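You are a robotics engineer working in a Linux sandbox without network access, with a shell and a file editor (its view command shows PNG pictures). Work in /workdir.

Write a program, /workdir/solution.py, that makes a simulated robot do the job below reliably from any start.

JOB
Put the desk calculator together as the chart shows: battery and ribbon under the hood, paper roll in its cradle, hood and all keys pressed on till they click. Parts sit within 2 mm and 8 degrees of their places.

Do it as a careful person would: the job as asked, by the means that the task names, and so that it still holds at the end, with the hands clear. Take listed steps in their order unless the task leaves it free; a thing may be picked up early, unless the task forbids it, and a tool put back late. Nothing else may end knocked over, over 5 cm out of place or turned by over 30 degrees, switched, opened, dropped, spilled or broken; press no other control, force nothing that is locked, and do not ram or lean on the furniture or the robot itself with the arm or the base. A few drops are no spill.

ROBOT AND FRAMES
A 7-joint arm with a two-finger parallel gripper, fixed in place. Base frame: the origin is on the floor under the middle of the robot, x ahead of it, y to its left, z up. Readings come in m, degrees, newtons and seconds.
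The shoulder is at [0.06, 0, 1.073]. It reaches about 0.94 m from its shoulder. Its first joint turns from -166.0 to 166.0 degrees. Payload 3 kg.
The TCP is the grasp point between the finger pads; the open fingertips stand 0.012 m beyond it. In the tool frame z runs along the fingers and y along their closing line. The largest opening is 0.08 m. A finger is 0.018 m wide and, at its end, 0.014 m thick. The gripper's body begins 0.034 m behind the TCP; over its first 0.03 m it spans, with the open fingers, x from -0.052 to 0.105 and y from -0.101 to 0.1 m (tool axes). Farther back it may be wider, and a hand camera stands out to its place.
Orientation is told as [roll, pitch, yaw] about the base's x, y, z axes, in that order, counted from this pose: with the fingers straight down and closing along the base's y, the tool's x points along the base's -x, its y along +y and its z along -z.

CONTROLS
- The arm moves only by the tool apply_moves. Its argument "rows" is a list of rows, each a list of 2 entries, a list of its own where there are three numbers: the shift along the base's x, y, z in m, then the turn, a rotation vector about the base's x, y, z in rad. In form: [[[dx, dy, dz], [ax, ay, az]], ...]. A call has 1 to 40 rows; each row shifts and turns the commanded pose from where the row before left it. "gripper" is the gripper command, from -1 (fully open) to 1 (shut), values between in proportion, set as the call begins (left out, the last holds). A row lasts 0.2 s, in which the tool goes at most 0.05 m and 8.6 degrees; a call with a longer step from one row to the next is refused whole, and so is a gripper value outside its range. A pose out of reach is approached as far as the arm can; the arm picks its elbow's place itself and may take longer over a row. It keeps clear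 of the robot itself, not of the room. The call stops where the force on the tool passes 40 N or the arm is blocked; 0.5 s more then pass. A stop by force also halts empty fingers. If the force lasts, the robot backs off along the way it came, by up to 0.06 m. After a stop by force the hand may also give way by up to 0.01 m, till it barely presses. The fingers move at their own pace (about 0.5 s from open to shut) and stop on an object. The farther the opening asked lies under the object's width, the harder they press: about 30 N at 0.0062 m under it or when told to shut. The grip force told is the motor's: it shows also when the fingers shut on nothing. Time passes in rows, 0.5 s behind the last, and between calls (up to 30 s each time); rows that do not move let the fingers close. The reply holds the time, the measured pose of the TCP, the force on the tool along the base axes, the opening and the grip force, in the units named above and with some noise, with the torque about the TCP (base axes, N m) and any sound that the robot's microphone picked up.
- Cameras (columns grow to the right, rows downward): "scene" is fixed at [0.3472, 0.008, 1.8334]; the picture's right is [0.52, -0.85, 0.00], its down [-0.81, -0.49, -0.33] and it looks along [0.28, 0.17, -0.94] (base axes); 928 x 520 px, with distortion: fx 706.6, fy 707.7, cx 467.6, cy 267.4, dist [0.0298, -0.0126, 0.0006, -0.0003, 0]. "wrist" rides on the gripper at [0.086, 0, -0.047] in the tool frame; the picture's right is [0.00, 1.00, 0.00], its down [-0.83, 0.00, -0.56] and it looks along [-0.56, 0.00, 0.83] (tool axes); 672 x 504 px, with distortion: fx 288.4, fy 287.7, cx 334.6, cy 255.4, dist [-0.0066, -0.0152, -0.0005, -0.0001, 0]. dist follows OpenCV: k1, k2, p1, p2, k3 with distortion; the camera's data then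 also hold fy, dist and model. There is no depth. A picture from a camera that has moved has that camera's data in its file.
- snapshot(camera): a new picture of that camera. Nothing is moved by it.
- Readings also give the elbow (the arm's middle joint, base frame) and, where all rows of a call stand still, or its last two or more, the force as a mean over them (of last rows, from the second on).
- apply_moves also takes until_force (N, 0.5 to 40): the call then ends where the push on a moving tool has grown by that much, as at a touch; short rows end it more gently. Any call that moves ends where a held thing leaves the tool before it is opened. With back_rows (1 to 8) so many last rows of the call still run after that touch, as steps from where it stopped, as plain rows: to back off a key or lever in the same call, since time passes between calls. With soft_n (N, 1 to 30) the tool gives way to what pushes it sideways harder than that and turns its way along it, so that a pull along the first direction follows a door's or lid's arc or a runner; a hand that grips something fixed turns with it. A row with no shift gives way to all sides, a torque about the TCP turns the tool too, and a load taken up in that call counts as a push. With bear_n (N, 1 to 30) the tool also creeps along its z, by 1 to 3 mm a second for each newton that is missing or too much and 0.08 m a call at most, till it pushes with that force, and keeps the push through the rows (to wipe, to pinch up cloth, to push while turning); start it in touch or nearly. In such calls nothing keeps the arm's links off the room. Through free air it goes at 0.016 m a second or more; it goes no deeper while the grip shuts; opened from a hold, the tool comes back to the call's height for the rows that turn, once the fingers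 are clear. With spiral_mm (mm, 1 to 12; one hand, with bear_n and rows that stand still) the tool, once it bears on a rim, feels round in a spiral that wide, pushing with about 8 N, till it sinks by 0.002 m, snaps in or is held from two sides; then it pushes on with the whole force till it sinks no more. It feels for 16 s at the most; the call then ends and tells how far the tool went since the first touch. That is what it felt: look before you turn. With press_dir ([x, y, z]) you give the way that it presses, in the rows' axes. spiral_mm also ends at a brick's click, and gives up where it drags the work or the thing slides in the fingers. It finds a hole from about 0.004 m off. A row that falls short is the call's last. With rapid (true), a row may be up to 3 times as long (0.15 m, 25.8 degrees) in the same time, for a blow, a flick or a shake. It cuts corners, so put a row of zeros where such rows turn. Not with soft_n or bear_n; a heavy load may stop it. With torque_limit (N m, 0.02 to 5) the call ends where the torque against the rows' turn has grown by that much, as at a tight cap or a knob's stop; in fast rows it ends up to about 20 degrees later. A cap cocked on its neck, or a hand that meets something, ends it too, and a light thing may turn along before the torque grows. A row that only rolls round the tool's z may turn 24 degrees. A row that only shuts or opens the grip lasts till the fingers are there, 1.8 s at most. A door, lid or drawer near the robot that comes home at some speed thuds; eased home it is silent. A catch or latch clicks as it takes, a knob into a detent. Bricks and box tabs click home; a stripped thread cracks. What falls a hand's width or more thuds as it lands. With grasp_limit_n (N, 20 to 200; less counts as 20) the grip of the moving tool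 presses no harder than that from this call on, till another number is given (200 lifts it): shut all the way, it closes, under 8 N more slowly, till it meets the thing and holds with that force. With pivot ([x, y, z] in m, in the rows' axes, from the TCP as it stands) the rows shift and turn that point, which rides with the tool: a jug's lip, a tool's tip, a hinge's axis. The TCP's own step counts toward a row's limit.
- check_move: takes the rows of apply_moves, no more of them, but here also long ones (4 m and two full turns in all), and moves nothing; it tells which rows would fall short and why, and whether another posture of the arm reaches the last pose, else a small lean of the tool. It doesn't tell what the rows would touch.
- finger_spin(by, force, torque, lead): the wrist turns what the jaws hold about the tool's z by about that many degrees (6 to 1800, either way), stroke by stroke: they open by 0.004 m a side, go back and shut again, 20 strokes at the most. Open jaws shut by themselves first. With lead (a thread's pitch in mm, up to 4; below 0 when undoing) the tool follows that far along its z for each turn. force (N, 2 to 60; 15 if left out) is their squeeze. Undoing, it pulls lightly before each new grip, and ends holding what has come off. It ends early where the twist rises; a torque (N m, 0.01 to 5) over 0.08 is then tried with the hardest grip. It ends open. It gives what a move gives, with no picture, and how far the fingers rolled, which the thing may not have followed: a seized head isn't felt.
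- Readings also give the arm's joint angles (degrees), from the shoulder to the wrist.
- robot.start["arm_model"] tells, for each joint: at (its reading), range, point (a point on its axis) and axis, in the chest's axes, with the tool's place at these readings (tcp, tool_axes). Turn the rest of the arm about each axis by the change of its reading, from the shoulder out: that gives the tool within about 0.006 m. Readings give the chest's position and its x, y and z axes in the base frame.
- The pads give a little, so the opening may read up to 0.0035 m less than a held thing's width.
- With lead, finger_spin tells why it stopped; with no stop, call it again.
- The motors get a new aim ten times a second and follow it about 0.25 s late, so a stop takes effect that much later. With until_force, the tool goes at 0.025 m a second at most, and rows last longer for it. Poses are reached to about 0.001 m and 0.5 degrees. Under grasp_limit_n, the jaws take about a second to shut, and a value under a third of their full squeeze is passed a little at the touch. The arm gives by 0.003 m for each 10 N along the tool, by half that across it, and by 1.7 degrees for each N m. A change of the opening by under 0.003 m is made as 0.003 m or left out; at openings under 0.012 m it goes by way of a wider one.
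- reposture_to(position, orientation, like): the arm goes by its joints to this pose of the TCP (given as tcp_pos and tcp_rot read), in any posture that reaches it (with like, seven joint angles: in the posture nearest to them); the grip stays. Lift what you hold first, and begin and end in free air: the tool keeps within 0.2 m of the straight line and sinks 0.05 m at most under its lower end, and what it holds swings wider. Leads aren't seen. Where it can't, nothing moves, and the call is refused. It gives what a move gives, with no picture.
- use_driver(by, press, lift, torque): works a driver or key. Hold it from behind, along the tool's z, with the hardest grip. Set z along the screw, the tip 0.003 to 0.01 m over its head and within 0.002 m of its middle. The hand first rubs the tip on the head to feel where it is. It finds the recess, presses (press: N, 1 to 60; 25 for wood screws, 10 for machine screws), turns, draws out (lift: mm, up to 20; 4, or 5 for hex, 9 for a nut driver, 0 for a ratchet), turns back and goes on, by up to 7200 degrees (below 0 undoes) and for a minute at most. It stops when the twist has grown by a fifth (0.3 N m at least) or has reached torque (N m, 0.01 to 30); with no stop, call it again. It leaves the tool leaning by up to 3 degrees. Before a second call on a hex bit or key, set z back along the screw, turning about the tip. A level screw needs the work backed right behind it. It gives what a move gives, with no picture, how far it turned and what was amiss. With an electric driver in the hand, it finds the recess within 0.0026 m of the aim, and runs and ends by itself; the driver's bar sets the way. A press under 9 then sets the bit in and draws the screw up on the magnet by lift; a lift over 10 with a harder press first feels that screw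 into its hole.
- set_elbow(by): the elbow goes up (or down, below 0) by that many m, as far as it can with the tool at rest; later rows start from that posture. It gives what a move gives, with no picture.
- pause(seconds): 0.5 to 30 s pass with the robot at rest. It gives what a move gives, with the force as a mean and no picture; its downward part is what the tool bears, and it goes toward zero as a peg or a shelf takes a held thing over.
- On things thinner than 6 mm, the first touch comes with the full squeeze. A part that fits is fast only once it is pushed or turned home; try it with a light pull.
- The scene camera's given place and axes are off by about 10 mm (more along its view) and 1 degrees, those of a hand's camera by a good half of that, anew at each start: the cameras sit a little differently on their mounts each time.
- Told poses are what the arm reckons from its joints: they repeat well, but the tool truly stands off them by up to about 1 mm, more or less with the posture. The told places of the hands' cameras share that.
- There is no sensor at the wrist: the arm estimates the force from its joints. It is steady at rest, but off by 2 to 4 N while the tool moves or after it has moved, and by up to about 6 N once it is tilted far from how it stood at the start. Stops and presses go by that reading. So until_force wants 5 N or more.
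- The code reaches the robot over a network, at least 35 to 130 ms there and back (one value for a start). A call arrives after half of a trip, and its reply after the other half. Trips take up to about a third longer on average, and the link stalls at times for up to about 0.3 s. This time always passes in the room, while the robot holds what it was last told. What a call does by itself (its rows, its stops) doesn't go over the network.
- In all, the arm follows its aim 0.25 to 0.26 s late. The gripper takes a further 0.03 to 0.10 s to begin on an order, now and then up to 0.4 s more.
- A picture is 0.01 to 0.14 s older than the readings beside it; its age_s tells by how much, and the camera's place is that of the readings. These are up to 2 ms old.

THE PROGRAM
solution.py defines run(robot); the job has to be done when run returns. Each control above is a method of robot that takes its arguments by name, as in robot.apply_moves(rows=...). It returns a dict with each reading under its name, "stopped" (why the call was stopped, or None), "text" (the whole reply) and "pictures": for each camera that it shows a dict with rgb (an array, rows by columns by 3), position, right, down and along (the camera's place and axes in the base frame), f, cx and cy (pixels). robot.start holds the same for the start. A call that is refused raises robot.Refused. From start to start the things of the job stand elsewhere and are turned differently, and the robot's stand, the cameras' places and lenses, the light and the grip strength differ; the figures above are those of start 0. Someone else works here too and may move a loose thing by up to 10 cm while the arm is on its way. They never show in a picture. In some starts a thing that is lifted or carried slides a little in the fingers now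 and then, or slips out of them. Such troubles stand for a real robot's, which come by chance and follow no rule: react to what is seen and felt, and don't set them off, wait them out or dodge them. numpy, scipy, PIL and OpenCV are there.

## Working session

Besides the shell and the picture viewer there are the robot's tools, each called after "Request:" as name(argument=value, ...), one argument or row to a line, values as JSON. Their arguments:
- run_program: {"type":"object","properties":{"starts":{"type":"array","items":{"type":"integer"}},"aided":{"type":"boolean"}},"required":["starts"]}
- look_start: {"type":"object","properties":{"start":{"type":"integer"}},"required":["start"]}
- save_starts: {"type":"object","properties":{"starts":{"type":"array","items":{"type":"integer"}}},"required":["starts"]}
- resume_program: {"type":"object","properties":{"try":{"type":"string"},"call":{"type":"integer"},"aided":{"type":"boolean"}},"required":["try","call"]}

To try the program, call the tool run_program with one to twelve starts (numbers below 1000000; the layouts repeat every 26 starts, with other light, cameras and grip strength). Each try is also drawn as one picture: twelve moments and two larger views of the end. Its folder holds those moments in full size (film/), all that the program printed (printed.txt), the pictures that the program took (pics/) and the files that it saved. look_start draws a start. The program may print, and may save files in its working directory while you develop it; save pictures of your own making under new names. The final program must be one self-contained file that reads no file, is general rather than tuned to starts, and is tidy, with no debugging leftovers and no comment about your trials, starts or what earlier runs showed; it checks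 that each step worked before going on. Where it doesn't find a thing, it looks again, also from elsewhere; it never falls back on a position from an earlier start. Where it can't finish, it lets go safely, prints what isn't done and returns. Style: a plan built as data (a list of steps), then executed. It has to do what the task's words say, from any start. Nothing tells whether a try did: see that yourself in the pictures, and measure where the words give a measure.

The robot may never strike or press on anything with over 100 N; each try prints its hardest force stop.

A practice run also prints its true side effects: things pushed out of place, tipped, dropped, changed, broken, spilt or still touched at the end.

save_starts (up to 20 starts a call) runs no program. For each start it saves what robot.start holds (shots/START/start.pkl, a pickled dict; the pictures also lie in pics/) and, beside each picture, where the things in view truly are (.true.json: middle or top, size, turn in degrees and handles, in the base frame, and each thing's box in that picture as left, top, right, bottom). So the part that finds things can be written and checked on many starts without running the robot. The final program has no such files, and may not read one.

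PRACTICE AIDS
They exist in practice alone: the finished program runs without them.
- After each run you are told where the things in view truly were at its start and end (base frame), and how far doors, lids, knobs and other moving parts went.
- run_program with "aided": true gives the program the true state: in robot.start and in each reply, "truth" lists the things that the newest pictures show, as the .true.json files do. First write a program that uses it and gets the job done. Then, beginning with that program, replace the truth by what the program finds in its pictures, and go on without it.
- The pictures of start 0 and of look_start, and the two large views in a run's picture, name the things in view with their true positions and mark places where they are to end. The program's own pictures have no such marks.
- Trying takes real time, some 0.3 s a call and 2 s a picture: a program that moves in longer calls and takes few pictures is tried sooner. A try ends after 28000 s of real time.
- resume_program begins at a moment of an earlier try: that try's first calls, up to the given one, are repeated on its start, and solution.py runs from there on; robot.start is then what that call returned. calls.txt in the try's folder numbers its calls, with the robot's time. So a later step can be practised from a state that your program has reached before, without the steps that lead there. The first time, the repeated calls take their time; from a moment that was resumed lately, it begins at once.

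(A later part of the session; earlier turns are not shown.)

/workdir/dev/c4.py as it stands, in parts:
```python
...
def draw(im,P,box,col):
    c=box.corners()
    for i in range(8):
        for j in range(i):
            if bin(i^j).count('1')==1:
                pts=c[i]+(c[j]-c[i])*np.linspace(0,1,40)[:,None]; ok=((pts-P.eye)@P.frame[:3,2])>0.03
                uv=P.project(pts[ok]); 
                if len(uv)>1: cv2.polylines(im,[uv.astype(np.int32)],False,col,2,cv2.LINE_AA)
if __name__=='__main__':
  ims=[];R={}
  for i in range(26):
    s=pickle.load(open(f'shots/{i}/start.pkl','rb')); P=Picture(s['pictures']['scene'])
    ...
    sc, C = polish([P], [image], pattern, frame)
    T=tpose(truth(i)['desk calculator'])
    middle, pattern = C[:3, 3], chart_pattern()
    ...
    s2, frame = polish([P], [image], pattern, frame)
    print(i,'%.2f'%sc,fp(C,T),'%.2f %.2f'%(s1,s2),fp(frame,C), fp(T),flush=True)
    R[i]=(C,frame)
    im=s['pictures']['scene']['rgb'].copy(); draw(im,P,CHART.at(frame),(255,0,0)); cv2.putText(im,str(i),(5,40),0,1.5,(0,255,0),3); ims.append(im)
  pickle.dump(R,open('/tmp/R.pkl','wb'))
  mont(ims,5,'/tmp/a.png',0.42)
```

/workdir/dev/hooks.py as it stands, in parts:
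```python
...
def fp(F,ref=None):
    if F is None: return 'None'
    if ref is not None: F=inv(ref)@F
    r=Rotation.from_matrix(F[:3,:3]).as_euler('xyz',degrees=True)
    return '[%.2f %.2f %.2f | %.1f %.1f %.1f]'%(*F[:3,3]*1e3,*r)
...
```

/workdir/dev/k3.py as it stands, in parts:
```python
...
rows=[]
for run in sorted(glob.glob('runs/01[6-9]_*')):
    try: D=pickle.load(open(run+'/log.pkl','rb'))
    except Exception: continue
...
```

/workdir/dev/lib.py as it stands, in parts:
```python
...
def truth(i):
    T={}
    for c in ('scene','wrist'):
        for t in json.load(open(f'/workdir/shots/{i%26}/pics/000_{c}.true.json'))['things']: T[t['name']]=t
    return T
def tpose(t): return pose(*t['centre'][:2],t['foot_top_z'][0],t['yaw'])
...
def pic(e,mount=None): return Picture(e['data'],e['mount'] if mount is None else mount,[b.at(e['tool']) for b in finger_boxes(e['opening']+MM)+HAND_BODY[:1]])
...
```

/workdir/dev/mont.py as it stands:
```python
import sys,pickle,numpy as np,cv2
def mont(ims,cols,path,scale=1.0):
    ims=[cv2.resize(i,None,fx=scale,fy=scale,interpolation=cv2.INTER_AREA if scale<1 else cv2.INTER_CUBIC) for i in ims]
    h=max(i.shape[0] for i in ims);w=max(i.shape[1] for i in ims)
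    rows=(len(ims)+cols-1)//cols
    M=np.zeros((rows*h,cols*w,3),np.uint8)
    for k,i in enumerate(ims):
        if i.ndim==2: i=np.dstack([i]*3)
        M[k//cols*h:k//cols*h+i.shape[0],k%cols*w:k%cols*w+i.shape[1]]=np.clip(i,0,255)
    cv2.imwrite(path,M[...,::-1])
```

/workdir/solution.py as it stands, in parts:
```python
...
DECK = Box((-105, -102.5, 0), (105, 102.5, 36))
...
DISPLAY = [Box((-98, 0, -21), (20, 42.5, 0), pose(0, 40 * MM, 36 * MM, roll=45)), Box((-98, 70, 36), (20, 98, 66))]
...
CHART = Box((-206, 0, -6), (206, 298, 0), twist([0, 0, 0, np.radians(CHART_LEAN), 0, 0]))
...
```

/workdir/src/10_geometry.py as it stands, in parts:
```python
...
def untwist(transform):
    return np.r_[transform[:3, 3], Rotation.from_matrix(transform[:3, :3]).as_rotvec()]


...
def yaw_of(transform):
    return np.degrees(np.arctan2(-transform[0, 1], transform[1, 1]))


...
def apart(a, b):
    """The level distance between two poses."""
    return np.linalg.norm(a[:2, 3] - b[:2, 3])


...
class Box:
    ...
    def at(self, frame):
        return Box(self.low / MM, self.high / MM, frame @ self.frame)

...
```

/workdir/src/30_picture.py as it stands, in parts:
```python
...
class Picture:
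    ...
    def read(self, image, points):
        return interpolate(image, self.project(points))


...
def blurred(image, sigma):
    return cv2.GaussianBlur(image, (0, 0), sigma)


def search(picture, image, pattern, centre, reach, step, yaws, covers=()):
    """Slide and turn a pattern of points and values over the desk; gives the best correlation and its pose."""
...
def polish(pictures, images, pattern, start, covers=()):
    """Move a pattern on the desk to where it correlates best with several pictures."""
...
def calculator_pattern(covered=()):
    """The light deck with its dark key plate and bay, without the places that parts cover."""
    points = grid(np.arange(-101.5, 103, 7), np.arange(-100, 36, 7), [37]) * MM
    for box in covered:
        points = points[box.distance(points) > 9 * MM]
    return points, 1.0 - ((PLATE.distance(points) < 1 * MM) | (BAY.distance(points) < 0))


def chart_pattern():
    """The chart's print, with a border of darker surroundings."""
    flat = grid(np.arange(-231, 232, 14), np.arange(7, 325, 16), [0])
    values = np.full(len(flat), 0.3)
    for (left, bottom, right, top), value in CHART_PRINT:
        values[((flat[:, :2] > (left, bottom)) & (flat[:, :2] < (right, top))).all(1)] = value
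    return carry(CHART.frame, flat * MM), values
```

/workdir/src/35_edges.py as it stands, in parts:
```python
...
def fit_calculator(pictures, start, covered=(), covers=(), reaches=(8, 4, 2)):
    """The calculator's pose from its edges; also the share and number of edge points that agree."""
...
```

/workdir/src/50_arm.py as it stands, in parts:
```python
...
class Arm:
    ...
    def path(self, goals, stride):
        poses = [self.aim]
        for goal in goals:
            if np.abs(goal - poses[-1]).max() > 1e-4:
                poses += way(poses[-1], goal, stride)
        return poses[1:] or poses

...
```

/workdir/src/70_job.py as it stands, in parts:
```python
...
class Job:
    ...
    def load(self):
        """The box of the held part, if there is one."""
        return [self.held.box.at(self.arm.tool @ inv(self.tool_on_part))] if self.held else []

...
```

View /tmp/a.png

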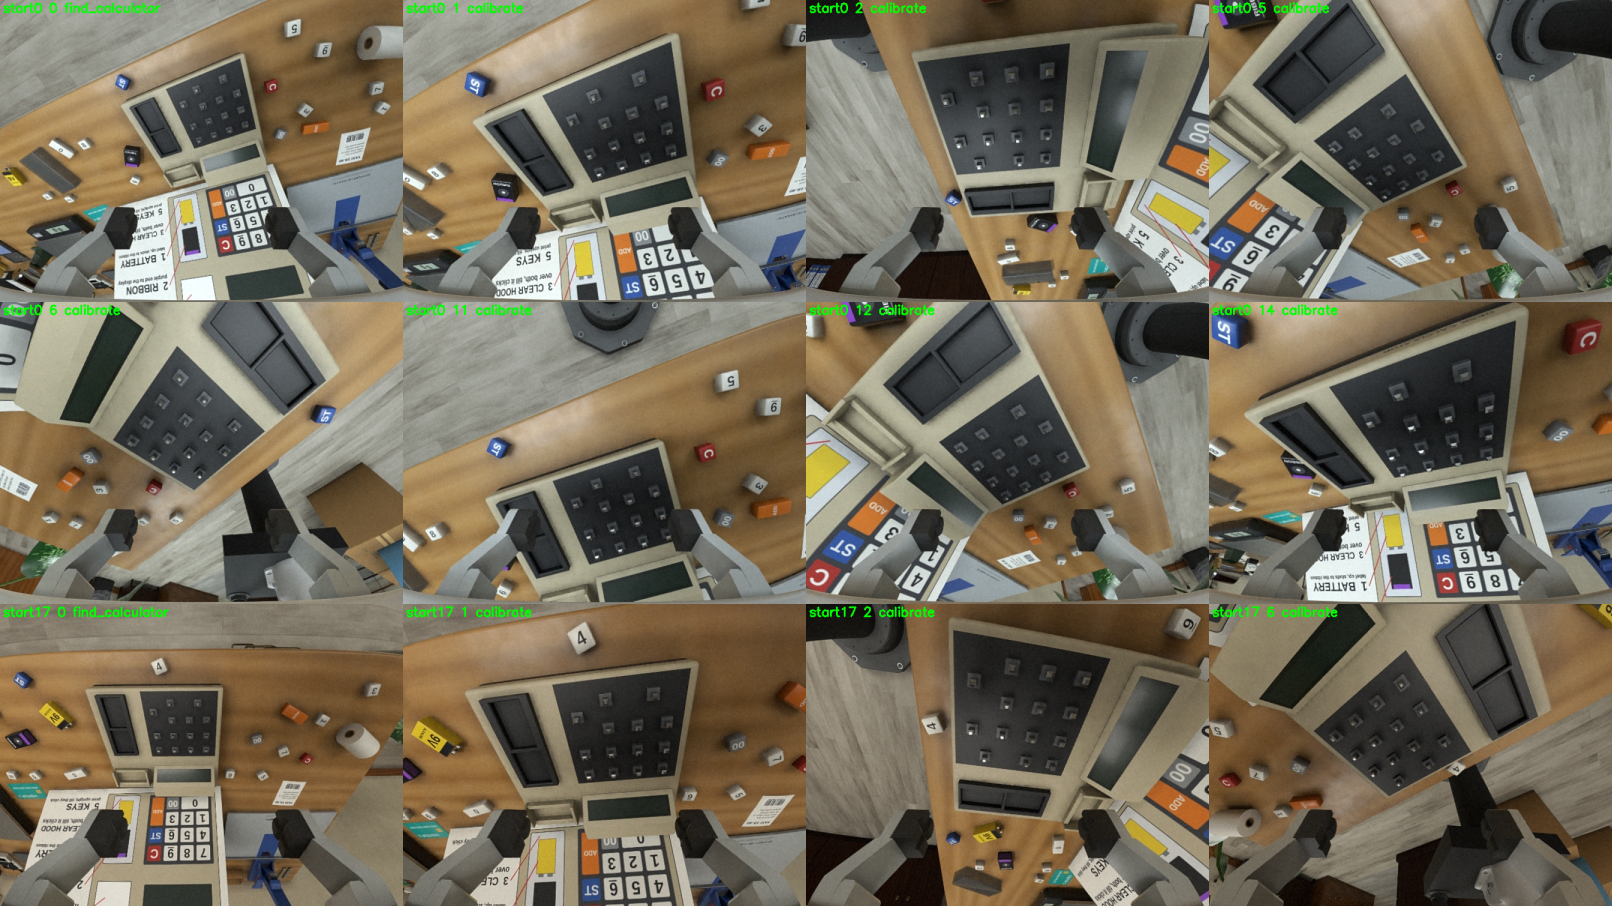

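```bash
cd /workdir && cat > dev/c5.py <<'EOF'
exec(open('dev/c4.py').read().split("if __name__")[0])
R=pickle.load(open('/tmp/R.pkl','rb')); ims=[]
import os
F={}
if os.path.exists('/tmp/first.pkl'): F=pickle.load(open('/tmp/first.pkl','rb'))
else:
  for run in sorted(glob.glob('runs/01[6-9]_*')+glob.glob('runs/01[35]_*')):
    try: D=pickle.load(open(run+'/log.pkl','rb'))
    except Exception: continue
    i=int(run.split('start')[1]); e=D['log'][0]; e['data']['rgb']=cv2.imdecode(e['jpg'],1); F[i]=(e,D['mount'],D['calc'],D['chart'])
  pickle.dump(F,open('/tmp/first.pkl','wb'))
for i in sorted(F):
    e,mount,C,old=F[i]; P=pic(e,mount); T=tpose(truth(i)['desk calculator'])
    t=time.time()
    pattern=chart_pattern(); image=blurred(P.rgb[...,2],4); rough=R[i][1]
    covers=[b.at(C) for b in (DECK,*DISPLAY)]
    s1,f=search(P,image,pattern,rough[:3,3],0.09,0.006,yaw_of(rough)+np.arange(-9,10,3),covers)
    s2,g=polish([P],[image],pattern,f,covers)
    print(i,'%.2f %.2f'%(s1,s2),fp(f,T),fp(g,T),'old',fp(old,T),'%.1fs'%(time.time()-t))
    im=e['data']['rgb'].copy(); draw(im,P,CHART.at(g),(255,0,0)); cv2.putText(im,str(i),(5,40),0,1.5,(0,255,0),3); ims.append(im[200:])
mont(ims,4,'/tmp/a.png',0.65)
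EOF
python3 dev/c5.py
```

```text
0 0.43 0.89 [95.40 146.34 0.00 | 0.0 0.0 3.7] [92.91 144.84 0.00 | 0.0 0.0 0.1] old [111.53 164.18 -0.21 | 0.0 0.0 -2.4] 0.3s
1 0.48 0.85 [139.62 -79.92 0.00 | 0.0 0.0 -92.1] [134.78 -82.90 0.00 | 0.0 0.0 -87.8] old [132.39 -82.28 0.04 | 0.0 0.0 -88.0] 0.3s
2 0.46 0.88 [159.40 -81.47 0.00 | 0.0 0.0 -93.3] [159.29 -80.00 0.00 | 0.0 0.0 -94.3] old [158.83 -78.57 -0.04 | 0.0 0.0 -94.9] 0.3s
3 0.49 0.84 [87.55 140.99 0.00 | 0.0 0.0 -4.3] [90.48 144.17 0.00 | 0.0 0.0 -3.0] old [100.24 149.43 0.39 | 0.0 0.0 -4.3] 0.3s
4 0.60 0.88 [105.22 151.82 0.00 | 0.0 0.0 3.5] [106.57 154.54 0.00 | 0.0 0.0 4.8] old [112.08 157.07 -0.55 | 0.0 0.0 3.5] 0.3s
5 0.56 0.87 [91.34 141.73 0.00 | 0.0 0.0 1.7] [88.84 142.20 0.00 | 0.0 0.0 -0.5] old [90.53 141.94 0.35 | 0.0 0.0 0.8] 0.3s
6 0.48 0.87 [91.59 129.67 0.00 | 0.0 0.0 -1.5] [90.78 131.14 0.00 | 0.0 0.0 -0.8] old [81.84 128.45 -0.14 | 0.0 0.0 -1.4] 0.3s
7 0.54 0.85 [86.13 147.80 0.00 | 0.0 0.0 -1.7] [88.93 146.59 0.00 | 0.0 0.0 -0.4] old [88.77 145.63 -0.03 | 0.0 0.0 -1.7] 0.3s
8 0.55 0.86 [93.14 158.22 0.00 | 0.0 0.0 -1.6] [93.31 158.14 0.00 | 0.0 0.0 -0.7] old [96.17 167.45 0.17 | 0.0 0.0 1.4] 0.3s
10 0.49 0.89 [86.62 139.13 0.00 | 0.0 0.0 -1.1] [87.77 140.74 0.00 | 0.0 0.0 -0.9] old [90.72 143.39 -0.08 | 0.0 0.0 -1.0] 0.3s
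11 0.56 0.87 [93.15 143.20 0.00 | 0.0 0.0 -0.4] [90.89 141.66 0.00 | 0.0 0.0 -1.0] old [92.41 141.70 -0.11 | 0.0 0.0 -0.1] 0.3s
12 0.45 0.88 [87.10 138.78 0.00 | 0.0 0.0 -2.9] [89.98 142.02 0.00 | 0.0 0.0 -0.6] old [90.58 130.47 0.04 | 0.0 0.0 0.1] 0.3s
13 0.55 0.87 [94.79 145.37 0.00 | 0.0 0.0 0.8] [91.63 145.31 0.00 | 0.0 0.0 -0.3] old [89.18 137.82 0.16 | 0.0 0.0 0.8] 0.3s
14 0.52 0.87 [81.82 152.12 0.00 | 0.0 0.0 -4.3] [88.12 154.39 0.00 | 0.0 0.0 -1.3] old [92.21 171.44 0.35 | 0.0 0.0 1.7] 0.3s
15 0.53 0.88 [92.23 142.05 0.00 | 0.0 0.0 -0.1] [90.46 144.29 0.00 | 0.0 0.0 -0.6] old [92.07 143.41 0.07 | 0.0 0.0 1.1] 0.3s
16 0.49 0.87 [88.47 157.27 0.00 | 0.0 0.0 -2.5] [90.67 155.44 0.00 | 0.0 0.0 -1.2] old [94.90 187.75 0.46 | 0.0 0.0 -10.0] 0.3s
17 0.38 0.87 [96.06 133.18 0.00 | 0.0 0.0 1.0] [93.71 143.79 0.00 | 0.0 0.0 -0.5] old [171.03 127.73 0.30 | 0.0 0.0 1.0] 0.3s
18 0.54 0.83 [92.60 132.35 0.00 | 0.0 0.0 -0.8] [96.67 129.44 0.00 | 0.0 0.0 0.1] old [107.84 121.13 -0.54 | 0.0 0.0 8.1] 0.3s
19 0.38 0.84 [91.54 158.16 0.00 | 0.0 0.0 3.0] [91.67 152.59 0.00 | 0.0 0.0 2.0] old [84.94 147.56 0.15 | 0.0 0.0 0.0] 0.3s
20 0.60 0.86 [102.57 152.41 0.00 | 0.0 0.0 -0.1] [102.49 152.14 0.00 | 0.0 0.0 -0.7] old [110.67 178.65 0.40 | 0.0 0.0 -6.0] 0.3s
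21 0.51 0.89 [82.29 144.36 0.00 | 0.0 0.0 -3.5] [88.79 143.60 0.00 | 0.0 0.0 -0.5] old [89.82 141.05 -0.30 | 0.0 0.0 -0.5] 0.3s
22 0.50 0.87 [105.17 139.59 0.00 | 0.0 0.0 2.0] [102.22 137.68 0.00 | 0.0 0.0 0.8] old [111.84 180.36 -0.34 | 0.0 0.0 -10.0] 0.3s
23 0.54 0.87 [89.88 143.44 0.00 | 0.0 0.0 -0.3] [90.36 141.69 0.00 | 0.0 0.0 -0.4] old [92.32 142.55 -0.60 | 0.0 0.0 1.0] 0.3s
24 0.56 0.89 [88.62 137.38 0.00 | 0.0 0.0 -0.6] [89.09 140.63 0.00 | 0.0 0.0 -0.6] old [100.26 155.16 -0.16 | 0.0 0.0 -3.6] 0.3s
25 0.47 0.86 [92.46 152.70 0.00 | 0.0 0.0 0.7] [89.79 149.97 0.00 | 0.0 0.0 -2.2] old [68.41 171.24 0.31 | 0.0 0.0 0.7] 0.3s
```

View /tmp/a.png

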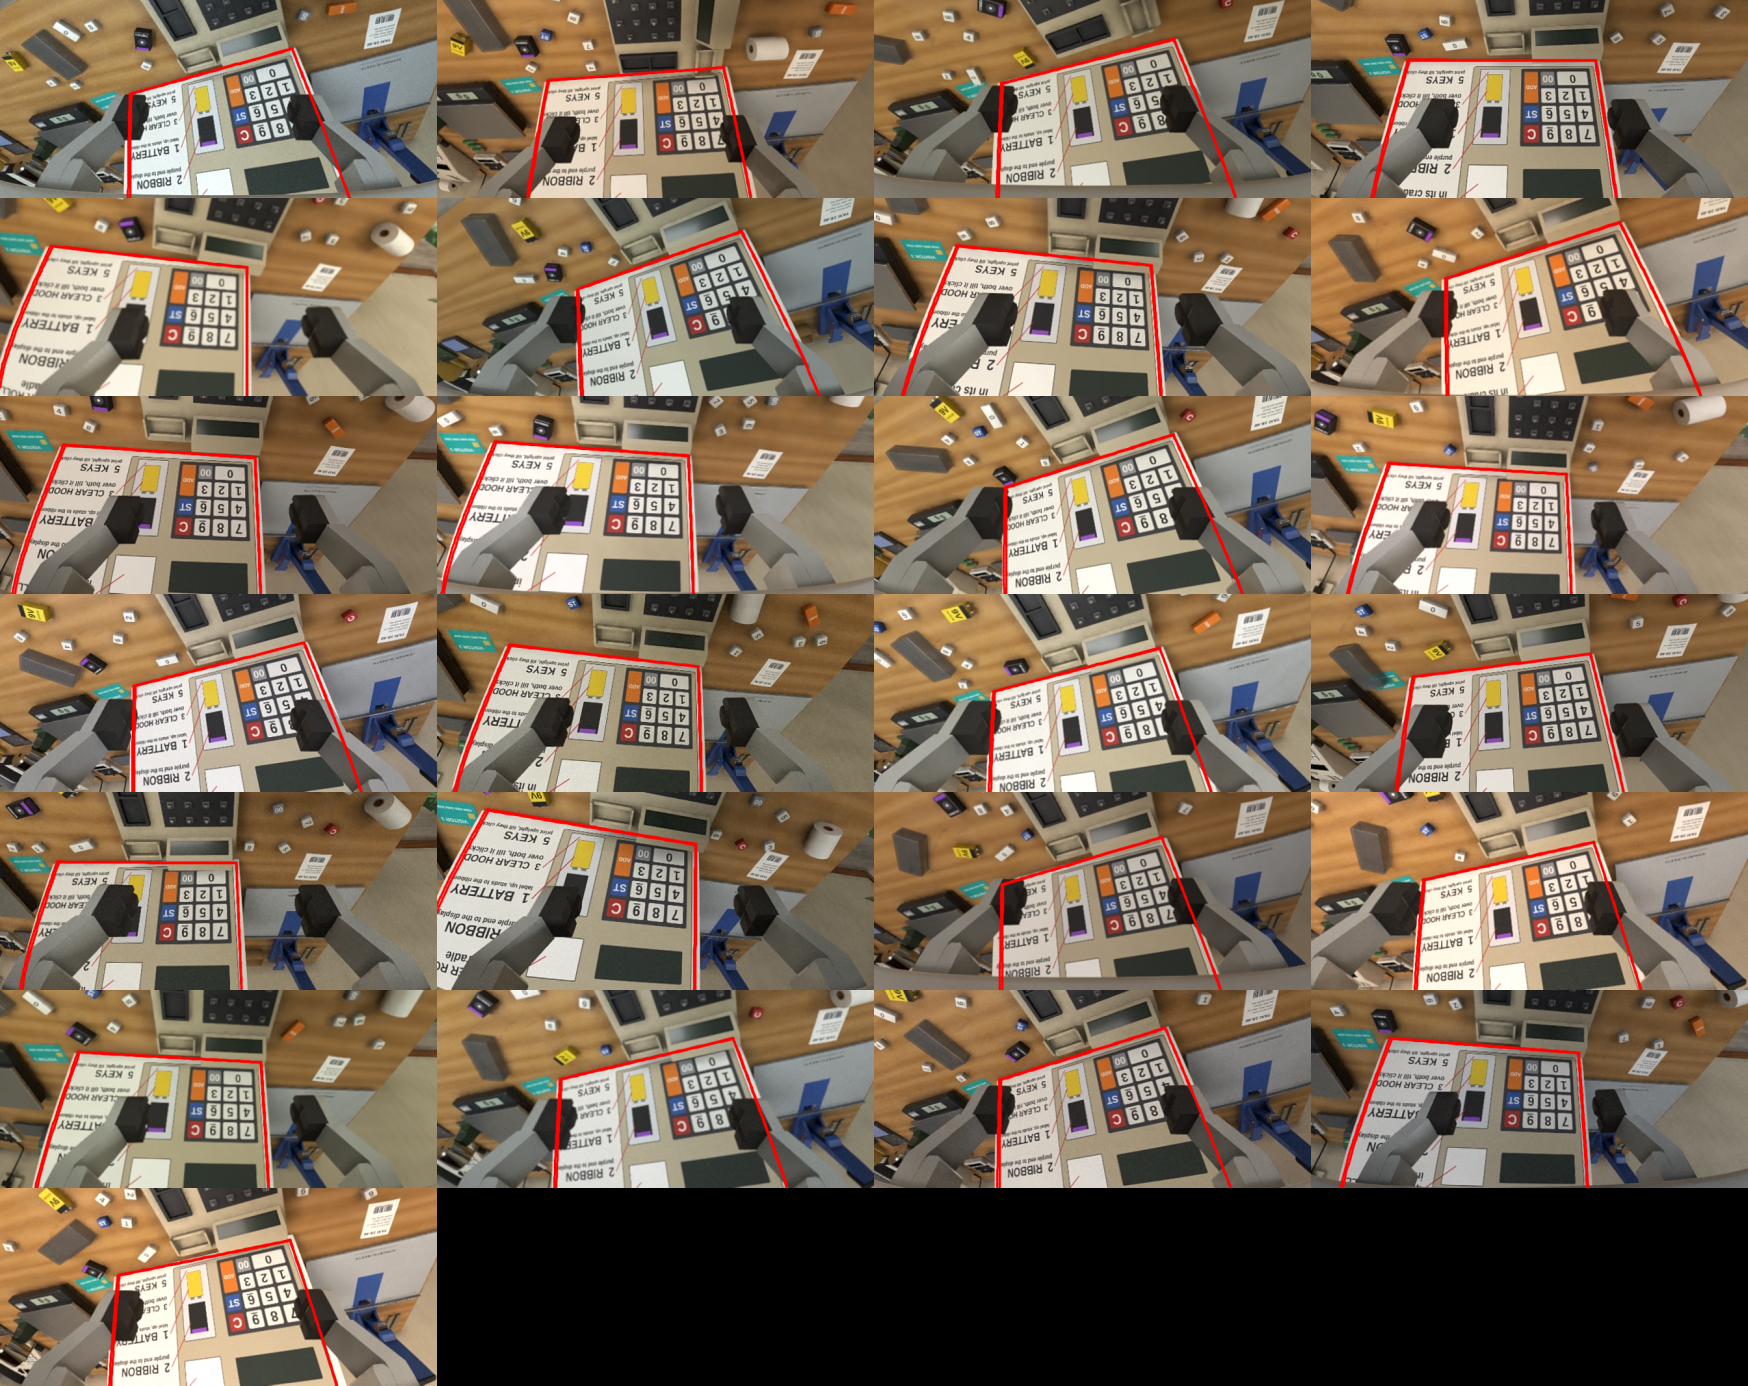

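Request:
save_starts(
  starts=[26,27,28,29,30,31,32,33,34,35,36,37,38,39,40,41,42,43,44,45],
)

```text
shots/26: start.pkl, pics/000_scene.true.json, pics/000_wrist.true.json
shots/27: start.pkl, pics/000_scene.true.json, pics/000_wrist.true.json
shots/28: start.pkl, pics/000_scene.true.json, pics/000_wrist.true.json
shots/29: start.pkl, pics/000_scene.true.json, pics/000_wrist.true.json
shots/30: start.pkl, pics/000_scene.true.json, pics/000_wrist.true.json
shots/31: start.pkl, pics/000_scene.true.json, pics/000_wrist.true.json
shots/32: start.pkl, pics/000_scene.true.json, pics/000_wrist.true.json
shots/33: start.pkl, pics/000_scene.true.json, pics/000_wrist.true.json
shots/34: start.pkl, pics/000_scene.true.json, pics/000_wrist.true.json
shots/35: start.pkl, pics/000_scene.true.json, pics/000_wrist.true.json
shots/36: start.pkl, pics/000_scene.true.json, pics/000_wrist.true.json
shots/37: start.pkl, pics/000_scene.true.json, pics/000_wrist.true.json
shots/38: start.pkl, pics/000_scene.true.json, pics/000_wrist.true.json
shots/39: start.pkl, pics/000_scene.true.json, pics/000_wrist.true.json
shots/40: start.pkl, pics/000_scene.true.json, pics/000_wrist.true.json
shots/41: start.pkl, pics/000_scene.true.json, pics/000_wrist.true.json
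shots/42: start.pkl, pics/000_scene.true.json, pics/000_wrist.true.json
shots/43: start.pkl, pics/000_scene.true.json, pics/000_wrist.true.json
shots/44: start.pkl, pics/000_scene.true.json, pics/000_wrist.true.json
shots/45: start.pkl, pics/000_scene.true.json, pics/000_wrist.true.json
```

Request:
save_starts(
  starts=[46,47,48,49,50,51,52,53,54,55,56,57,58,59,60,61,62,63,64,65],
)

```text
shots/46: start.pkl, pics/000_scene.true.json, pics/000_wrist.true.json
shots/47: start.pkl, pics/000_scene.true.json, pics/000_wrist.true.json
shots/48: start.pkl, pics/000_scene.true.json, pics/000_wrist.true.json
shots/49: start.pkl, pics/000_scene.true.json, pics/000_wrist.true.json
shots/50: start.pkl, pics/000_scene.true.json, pics/000_wrist.true.json
shots/51: start.pkl, pics/000_scene.true.json, pics/000_wrist.true.json
shots/52: start.pkl, pics/000_scene.true.json, pics/000_wrist.true.json
shots/53: start.pkl, pics/000_scene.true.json, pics/000_wrist.true.json
shots/54: start.pkl, pics/000_scene.true.json, pics/000_wrist.true.json
shots/55: start.pkl, pics/000_scene.true.json, pics/000_wrist.true.json
shots/56: start.pkl, pics/000_scene.true.json, pics/000_wrist.true.json
shots/57: start.pkl, pics/000_scene.true.json, pics/000_wrist.true.json
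shots/58: start.pkl, pics/000_scene.true.json, pics/000_wrist.true.json
shots/59: start.pkl, pics/000_scene.true.json, pics/000_wrist.true.json
shots/60: start.pkl, pics/000_scene.true.json, pics/000_wrist.true.json
shots/61: start.pkl, pics/000_scene.true.json, pics/000_wrist.true.json
shots/62: start.pkl, pics/000_scene.true.json, pics/000_wrist.true.json
shots/63: start.pkl, pics/000_scene.true.json, pics/000_wrist.true.json
shots/64: start.pkl, pics/000_scene.true.json, pics/000_wrist.true.json
shots/65: start.pkl, pics/000_scene.true.json, pics/000_wrist.true.json
```

```bash
cd /workdir && sed -e 's/range(26)/range(26,66)/' -e 's#/tmp/R.pkl#/tmp/R2.pkl#' -e "s/fp(T),flush/np.round(P.eye,2),np.round(P.focus[0]),P.rgb.shape[:2],s['pictures']['wrist']['rgb'].shape[:2],round(s['pictures']['wrist']['f']),flush/" -e "s/mont(ims,5,'\/tmp\/a.png',0.42)/mont(ims,7,'\/tmp\/a.png',0.3)/" dev/c4.py > /tmp/c4b.py && python3 /tmp/c4b.py | sed 's/ 0.00 | 0.0 0.0//g'
```

```text
26 0.90 [-20.58 -41.13 2.3] 0.76 0.86 [91.07 140.44 -0.7] [ 1.   -0.86  1.59] 707.0 (520, 928) (504, 672) 288
27 0.90 [-1.35 -15.66 0.8] 0.78 0.85 [124.33 -81.84 -87.9] [0.56 0.22 1.7 ] 707.0 (520, 928) (504, 672) 288
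28 0.89 [3.30 -0.05 -1.0] 0.46 0.53 [158.43 -79.37 -96.6] [-0.2   0.31  1.46] 681.0 (520, 928) (504, 672) 288
29 0.95 [4.82 -13.06 1.2] 0.82 0.88 [90.52 143.76 -3.6] [ 0.61 -0.26  1.66] 625.0 (520, 928) (504, 672) 288
30 0.91 [6.30 3.19 0.6] 0.79 0.88 [114.33 161.75 1.9] [-0.21  0.51  1.63] 670.0 (520, 928) (504, 672) 288
31 0.89 [-6.28 34.23 0.4] 0.68 0.71 [95.35 163.36 4.0] [ 0.7  -0.62  1.43] 671.0 (520, 928) (504, 672) 288
32 0.84 [-62.60 24.05 89.5] 0.80 0.85 [147.28 -172.15 -92.0] [-0.45  0.47  1.51] 603.0 (520, 928) (504, 672) 288
33 0.94 [23.67 14.03 0.8] 0.82 0.88 [88.07 143.62 -2.1] [ 0.62 -0.52  1.63] 626.0 (520, 928) (504, 672) 288
34 0.92 [3.24 -17.63 1.3] 0.78 0.87 [97.50 153.58 -0.6] [-0.22  0.36  1.6 ] 639.0 (520, 928) (504, 672) 288
35 0.90 [7.12 32.15 1.0] 0.81 0.90 [105.18 161.45 -2.1] [-0.16  0.5   1.54] 646.0 (520, 928) (504, 672) 288
36 0.85 [-50.67 3.10 88.8] 0.79 0.83 [162.05 -168.58 -93.7] [-0.2   0.52  1.57] 619.0 (520, 928) (504, 672) 288
37 0.90 [-31.09 21.38 1.4] 0.69 0.73 [96.31 161.09 4.1] [0.91 0.03 1.55] 707.0 (520, 928) (504, 672) 288
38 0.85 [-63.63 -72.82 178.7] 0.76 0.84 [-178.32 -243.10 176.3] [-0.32  0.54  1.46] 707.0 (520, 928) (504, 672) 288
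39 0.95 [-2.36 -5.50 1.4] 0.76 0.83 [93.54 151.56 -1.0] [ 0.4  -0.04  1.89] 655.0 (520, 928) (504, 672) 288
40 0.88 [33.34 -19.97 3.4] 0.80 0.86 [80.23 150.25 -3.2] [ 0.69 -0.37  1.45] 594.0 (520, 928) (504, 672) 288
41 0.97 [-18.03 7.93 1.2] 0.75 0.89 [88.93 140.03 -1.8] [ 0.34 -0.03  1.82] 707.0 (520, 928) (504, 672) 288
42 0.76 [-105.21 -24.41 89.3] 0.59 0.67 [142.72 -158.60 -87.2] [-0.33  0.5   1.26] 707.0 (520, 928) (504, 672) 288
43 0.90 [-19.71 17.13 1.3] 0.81 0.87 [102.08 133.92 1.2] [-0.47  0.71  1.69] 707.0 (520, 928) (504, 672) 288
44 0.85 [-25.63 -11.86 0.8] 0.78 0.82 [100.51 115.73 1.2] [-0.32  0.81  1.41] 610.0 (520, 928) (504, 672) 288
45 0.96 [-19.24 7.15 1.6] 0.72 0.86 [89.24 146.86 -2.3] [ 0.42 -0.04  1.84] 707.0 (520, 928) (504, 672) 288
46 0.89 [11.28 23.12 1.0] 0.77 0.88 [109.17 159.14 -3.2] [-0.03  0.41  1.63] 627.0 (520, 928) (504, 672) 288
47 0.97 [14.18 1.30 1.0] 0.80 0.89 [88.14 141.68 -1.0] [ 0.37 -0.04  1.8 ] 707.0 (520, 928) (504, 672) 288
48 0.94 [-18.65 16.27 2.3] 0.81 0.85 [99.52 142.23 2.3] [ 0.74 -0.46  1.59] 633.0 (520, 928) (504, 672) 288
49 0.91 [-18.25 5.57 2.0] 0.78 0.80 [92.29 153.13 1.0] [ 0.95 -0.05  1.43] 669.0 (520, 928) (504, 672) 288
50 0.87 [5.72 5.65 1.9] 0.74 0.79 [101.47 153.11 -3.6] [-0.39  0.54  1.42] 707.0 (520, 928) (504, 672) 288
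51 0.94 [5.68 -1.76 1.6] 0.82 0.87 [87.67 139.05 -1.3] [0.89 0.21 1.58] 622.0 (520, 928) (504, 672) 288
52 0.88 [36.61 -9.63 2.2] 0.80 0.85 [86.83 138.65 -2.7] [ 0.63 -0.6   1.46] 656.0 (520, 928) (504, 672) 288
53 0.90 [-14.26 5.27 1.8] 0.81 0.84 [133.28 -80.74 -88.2] [0.73 0.02 1.43] 707.0 (520, 928) (504, 672) 288
54 0.92 [6.75 2.15 0.8] 0.83 0.89 [154.45 -80.70 -95.5] [-0.39  0.57  1.69] 707.0 (520, 928) (504, 672) 288
55 0.94 [15.70 0.15 1.5] 0.80 0.88 [88.91 142.87 -4.1] [ 0.58 -0.33  1.59] 690.0 (520, 928) (504, 672) 288
56 0.87 [12.29 -12.53 1.8] 0.77 0.88 [115.47 157.01 2.7] [-0.22  0.8   1.5 ] 565.0 (520, 928) (504, 672) 288
57 0.94 [-3.77 -0.31 1.9] 0.80 0.88 [87.87 142.86 -0.8] [ 0.73 -0.53  1.54] 640.0 (520, 928) (504, 672) 288
58 0.92 [12.85 -1.75 1.2] 0.78 0.84 [89.96 139.92 -0.2] [ 0.53 -0.45  1.48] 609.0 (520, 928) (504, 672) 288
59 0.93 [28.13 -13.86 0.6] 0.78 0.87 [88.85 138.49 -2.0] [ 0.6  -0.43  1.71] 602.0 (520, 928) (504, 672) 288
60 0.88 [7.36 -13.99 -0.1] 0.84 0.89 [103.00 165.39 -2.8] [-0.33  0.54  1.43] 638.0 (520, 928) (504, 672) 288
61 0.89 [-34.13 6.18 2.2] 0.70 0.79 [90.27 173.87 2.5] [ 0.79 -0.47  1.4 ] 645.0 (520, 928) (504, 672) 288
62 0.89 [-5.37 -1.67 1.5] 0.82 0.89 [97.47 142.00 -2.2] [-0.3   0.57  1.43] 640.0 (520, 928) (504, 672) 288
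63 0.92 [-30.02 -17.56 3.0] 0.77 0.82 [91.60 150.62 0.8] [ 0.93 -0.08  1.49] 707.0 (520, 928) (504, 672) 288
64 0.91 [8.19 6.67 1.1] 0.81 0.89 [96.16 141.15 -1.5] [-0.33  0.48  1.47] 707.0 (520, 928) (504, 672) 288
65 0.90 [-27.50 33.93 1.5] 0.77 0.79 [92.00 162.94 2.4] [ 0.62 -0.64  1.45] 642.0 (520, 928) (504, 672) 288
```

View /tmp/a.png

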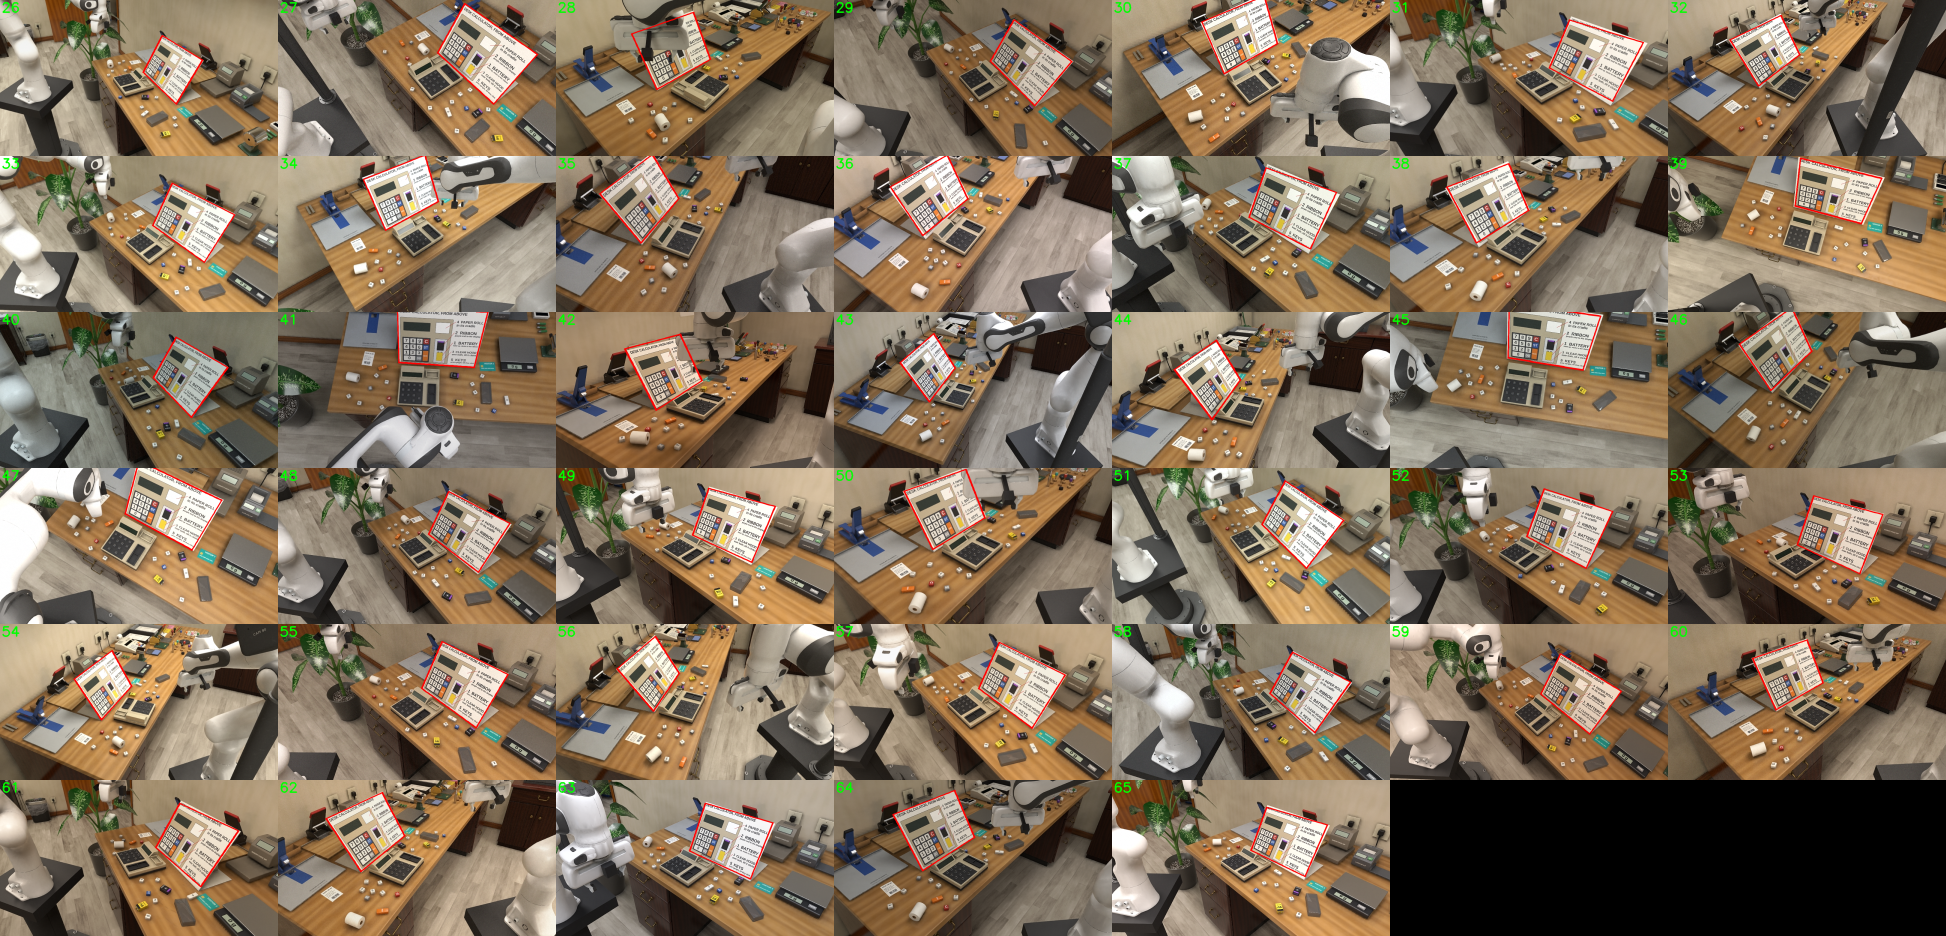

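```bash
cd /workdir && cat > dev/c6.py <<'EOF'
exec(open('dev/lib.py').read())
for run in sorted(glob.glob('runs/01[6-9]_*')):
    try: D=pickle.load(open(run+'/log.pkl','rb'))
    except Exception: continue
    E=[e for e in D['log'] if e['tag']=='calibrate']; nxt=[e for e in D['log'] if e['tag']=='survey'][0]
    out=[]
    for e in E[-7:]:
        e['data']['rgb']=cv2.imdecode(e['jpg'],1); P=pic(e,D['mount'])
        f,s,h=fit_calculator([P],nxt['calc']); out.append('%.2f/%.1f'%(s,apart(f,nxt['calc'])*1e3))
    print(run[5:],len(E),' '.join(out))
EOF
python3 dev/c6.py
```

```text
016_start1 7 1.00/0.1 0.99/0.1 1.00/0.1 1.00/0.1 1.00/0.1 1.00/0.2 0.91/0.0
016_start10 7 0.99/0.0 1.00/0.2 1.00/0.1 1.00/0.0 1.00/0.1 1.00/0.1 0.97/0.1
016_start11 7 1.00/0.1 1.00/0.1 1.00/0.1 1.00/0.0 0.99/0.1 0.99/0.1 1.00/0.0
016_start12 7 0.99/0.2 1.00/0.2 1.00/0.2 0.99/0.1 0.99/0.2 1.00/0.3 0.96/0.2
016_start14 7 0.99/0.1 1.00/0.1 1.00/0.1 1.00/0.1 1.00/0.1 1.00/0.1 0.96/0.1
016_start2 7 1.00/0.1 1.00/0.1 1.00/0.2 0.99/0.1 1.00/0.0 1.00/0.0 1.00/0.1
016_start3 7 1.00/0.1 1.00/0.1 1.00/0.1 1.00/0.1 1.00/0.2 1.00/0.2 0.97/0.0
016_start4 7 0.99/0.1 0.94/0.3 0.93/0.1 1.00/0.0 0.99/0.0 0.99/0.2 0.96/0.3
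016_start5 7 1.00/0.2 1.00/0.1 1.00/0.0 1.00/0.1 1.00/0.1 1.00/0.2 0.96/0.2
016_start6 7 0.99/0.3 1.00/0.1 1.00/0.3 1.00/0.2 0.99/0.1 0.99/0.1 0.98/0.2
016_start7 7 1.00/0.1 0.99/0.2 1.00/0.1 0.99/0.1 1.00/0.1 0.99/0.2 0.98/0.1
016_start8 7 1.00/0.2 1.00/0.1 1.00/0.1 1.00/0.3 0.99/0.1 1.00/0.0 0.96/0.0
017_start15 7 1.00/0.2 1.00/0.1 1.00/0.1 1.00/0.2 0.99/0.1 1.00/0.1 0.97/0.1
017_start16 7 1.00/0.2 1.00/0.1 1.00/0.1 0.99/0.1 1.00/0.2 1.00/0.1 0.97/0.1
017_start17 7 1.00/0.2 1.00/0.2 1.00/0.2 0.99/0.1 1.00/0.1 1.00/0.1 0.96/0.1
017_start18 7 1.00/0.1 1.00/0.3 1.00/0.2 1.00/0.1 1.00/0.1 1.00/0.2 0.98/0.4
018_start19 7 1.00/0.2 1.00/0.2 1.00/0.2 1.00/0.1 1.00/0.1 0.99/0.1 0.99/0.2
018_start20 7 1.00/0.0 1.00/0.3 1.00/0.1 0.99/0.1 1.00/0.3 0.99/0.2 1.00/0.0
018_start21 7 0.99/0.1 1.00/0.0 1.00/0.1 0.99/0.2 0.99/0.2 1.00/0.1 0.96/0.2
018_start22 7 1.00/0.0 1.00/0.1 0.93/0.2 0.99/0.2 1.00/0.1 0.97/0.1 0.91/0.0
019_start0 14 0.99/0.2 1.00/0.1 1.00/0.1 1.00/0.0 1.00/0.1 0.99/0.1 0.96/0.1
019_start16 7 1.00/0.1 1.00/0.0 1.00/0.0 1.00/0.1 1.00/0.2 1.00/0.1 0.97/0.1
019_start17 7 1.00/0.1 1.00/0.3 1.00/0.2 0.99/0.0 1.00/0.0 1.00/0.1 0.96/0.1
019_start23 7 1.00/0.2 1.00/0.1 1.00/0.2 1.00/0.2 0.99/0.2 0.99/0.1 0.99/0.0
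019_start24 7 1.00/0.1 1.00/0.1 1.00/0.1 1.00/0.1 0.99/0.1 1.00/0.0 0.97/0.0
019_start25 14 0.99/0.1 1.00/0.1 1.00/0.1 1.00/0.0 1.00/0.2 0.97/0.1 0.97/0.1
```

```bash
cd /workdir && cat > /tmp/t.py <<'EOF'
exec(open('dev/lib.py').read())
F=pickle.load(open('/tmp/first.pkl','rb'));R=pickle.load(open('/tmp/R.pkl','rb'))
for i in sorted(F):
    e,mount,C,old=F[i]; P=pic(e,np.eye(4)); t=time.time()
    image, pattern = blurred(P.rgb[..., 0], 1.5), calculator_pattern()
    _, frame = search(P, image, pattern, R[i][0][:3,3], 0.18, 0.005, range(0,360,6))
    score, frame = polish([P], [image], pattern, frame)
    f,s,h=fit_calculator([P],frame,reaches=(16,8,4,2))
    print(i,'%.2f %.2f %d'%(score,s,h),fp(f,C),np.round(untwist(mount)*[1e3,1e3,1e3,57.3,57.3,57.3],1),'%.1f'%(time.time()-t))
EOF
python3 /tmp/t.py
```

```text
0 0.93 1.00 162 [-16.49 -20.36 -6.42 | -0.0 0.0 2.2] [-0.9  0.8 -7.8  0.2  0.2 -0. ] 0.4
1 0.91 0.99 161 [15.53 -2.75 -0.78 | 0.0 0.0 0.6] [  3.7 -10.   -6.4  -0.   -0.3   0.5] 0.4
2 0.89 1.00 162 [-2.70 -0.48 -8.88 | -0.1 0.0 -0.0] [ 1.3  8.5 -5.4  0.3  0.1  0. ] 0.4
3 0.94 1.00 162 [-4.86 -0.25 -0.63 | -0.0 0.1 0.4] [-0.4  1.3 -0.3  0.1 -0.8  0.1] 0.4
4 0.95 1.00 162 [-3.13 4.82 1.96 | 0.0 0.0 -1.6] [-5.7 -3.3  2.1  0.   0.9 -0.1] 0.4
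5 0.93 1.00 162 [-0.64 3.73 -4.79 | 0.0 0.1 0.1] [-0.4 -1.3 -5.8 -0.3 -0.2 -0. ] 0.4
6 0.95 1.00 162 [-1.39 -3.00 2.57 | -0.1 -0.0 -0.3] [-3.2  5.8  4.9  1.   0.4 -0.2] 0.4
7 0.93 1.00 160 [1.04 1.11 -6.54 | -0.1 -0.1 -0.2] [-0.5  3.  -4.9 -0.1  0.4  0.2] 0.4
8 0.93 1.00 162 [0.60 1.65 -3.00 | -0.1 -0.0 0.4] [ 1.4 -0.6 -3.1 -0.1 -0.2  0.3] 0.4
10 0.93 0.99 161 [8.80 -1.04 -5.44 | 0.1 0.0 -0.3] [ 5.6  4.3 -2.9  0.   0.5  0.1] 0.4
11 0.93 1.00 162 [-4.35 -5.36 -1.63 | 0.1 -0.1 0.8] [ 1.8  9.3  4.1  0.5 -0.5  0.1] 0.4
12 0.95 0.99 161 [6.35 6.94 -3.87 | 0.0 0.0 -0.7] [ 3.1 -4.9 -6.3 -0.2  0.5 -0.4] 0.4
13 0.93 1.00 162 [1.61 -2.25 1.69 | -0.0 -0.0 -0.5] [ 1.1 -1.8  2.6 -0.4  0.3 -0.3] 0.4
14 0.95 1.00 162 [4.82 4.09 -0.78 | -0.1 0.0 -0.2] [ 4.2 -1.7 -2.   0.3  0.2 -0.1] 0.4
15 0.91 0.99 161 [4.60 -3.95 4.86 | -0.0 -0.1 -0.2] [4.8 0.2 6.3 0.2 0.3 0. ] 0.4
16 0.91 1.00 162 [-0.66 -1.53 4.70 | -0.0 -0.0 0.2] [-1.3 -2.7  5.3 -0.2  0.1  0.3] 0.4
17 0.93 0.99 161 [0.18 -7.88 -0.37 | -0.2 0.0 -0.0] [ 1.4  5.   5.2 -0.3 -0.3 -0. ] 0.4
18 0.93 1.00 162 [0.99 -2.80 -1.82 | -0.0 -0.1 -0.5] [-2.7  4.2  2.1  0.   0.5 -0.1] 0.4
19 0.90 1.00 162 [-2.50 2.90 -8.29 | 0.0 -0.0 0.2] [-3.1  5.3 -6.6 -0.1 -0.1  0.4] 0.4
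20 0.92 1.00 162 [10.33 -14.93 1.68 | -0.2 -0.0 -0.2] [11.3  7.   7.2 -0.4  0.5  0.1] 0.4
21 0.95 1.00 162 [-0.18 9.71 -3.12 | -0.2 0.0 0.0] [-2.5 -4.9 -7.3  0.2  0.5  0.1] 0.4
22 0.93 0.99 161 [2.75 1.96 2.61 | 0.0 -0.0 -0.3] [ 0.2 -3.2  1.8  0.1  0.3 -0.1] 0.4
23 0.91 1.00 162 [1.22 -1.17 -3.21 | -0.0 -0.1 0.3] [ 3.1  2.  -1.9 -0.1 -0.3  0.2] 0.4
24 0.91 1.00 162 [3.04 10.69 -9.51 | -0.1 -0.1 0.3] [  0.9  -4.9 -13.2  -0.3   0.5   0.6] 0.4
25 0.93 1.00 162 [18.30 -26.58 -0.43 | 0.0 -0.0 -0.3] [-1.4 -0.2  0.6 -0.2  0.5  0.1] 0.4
```

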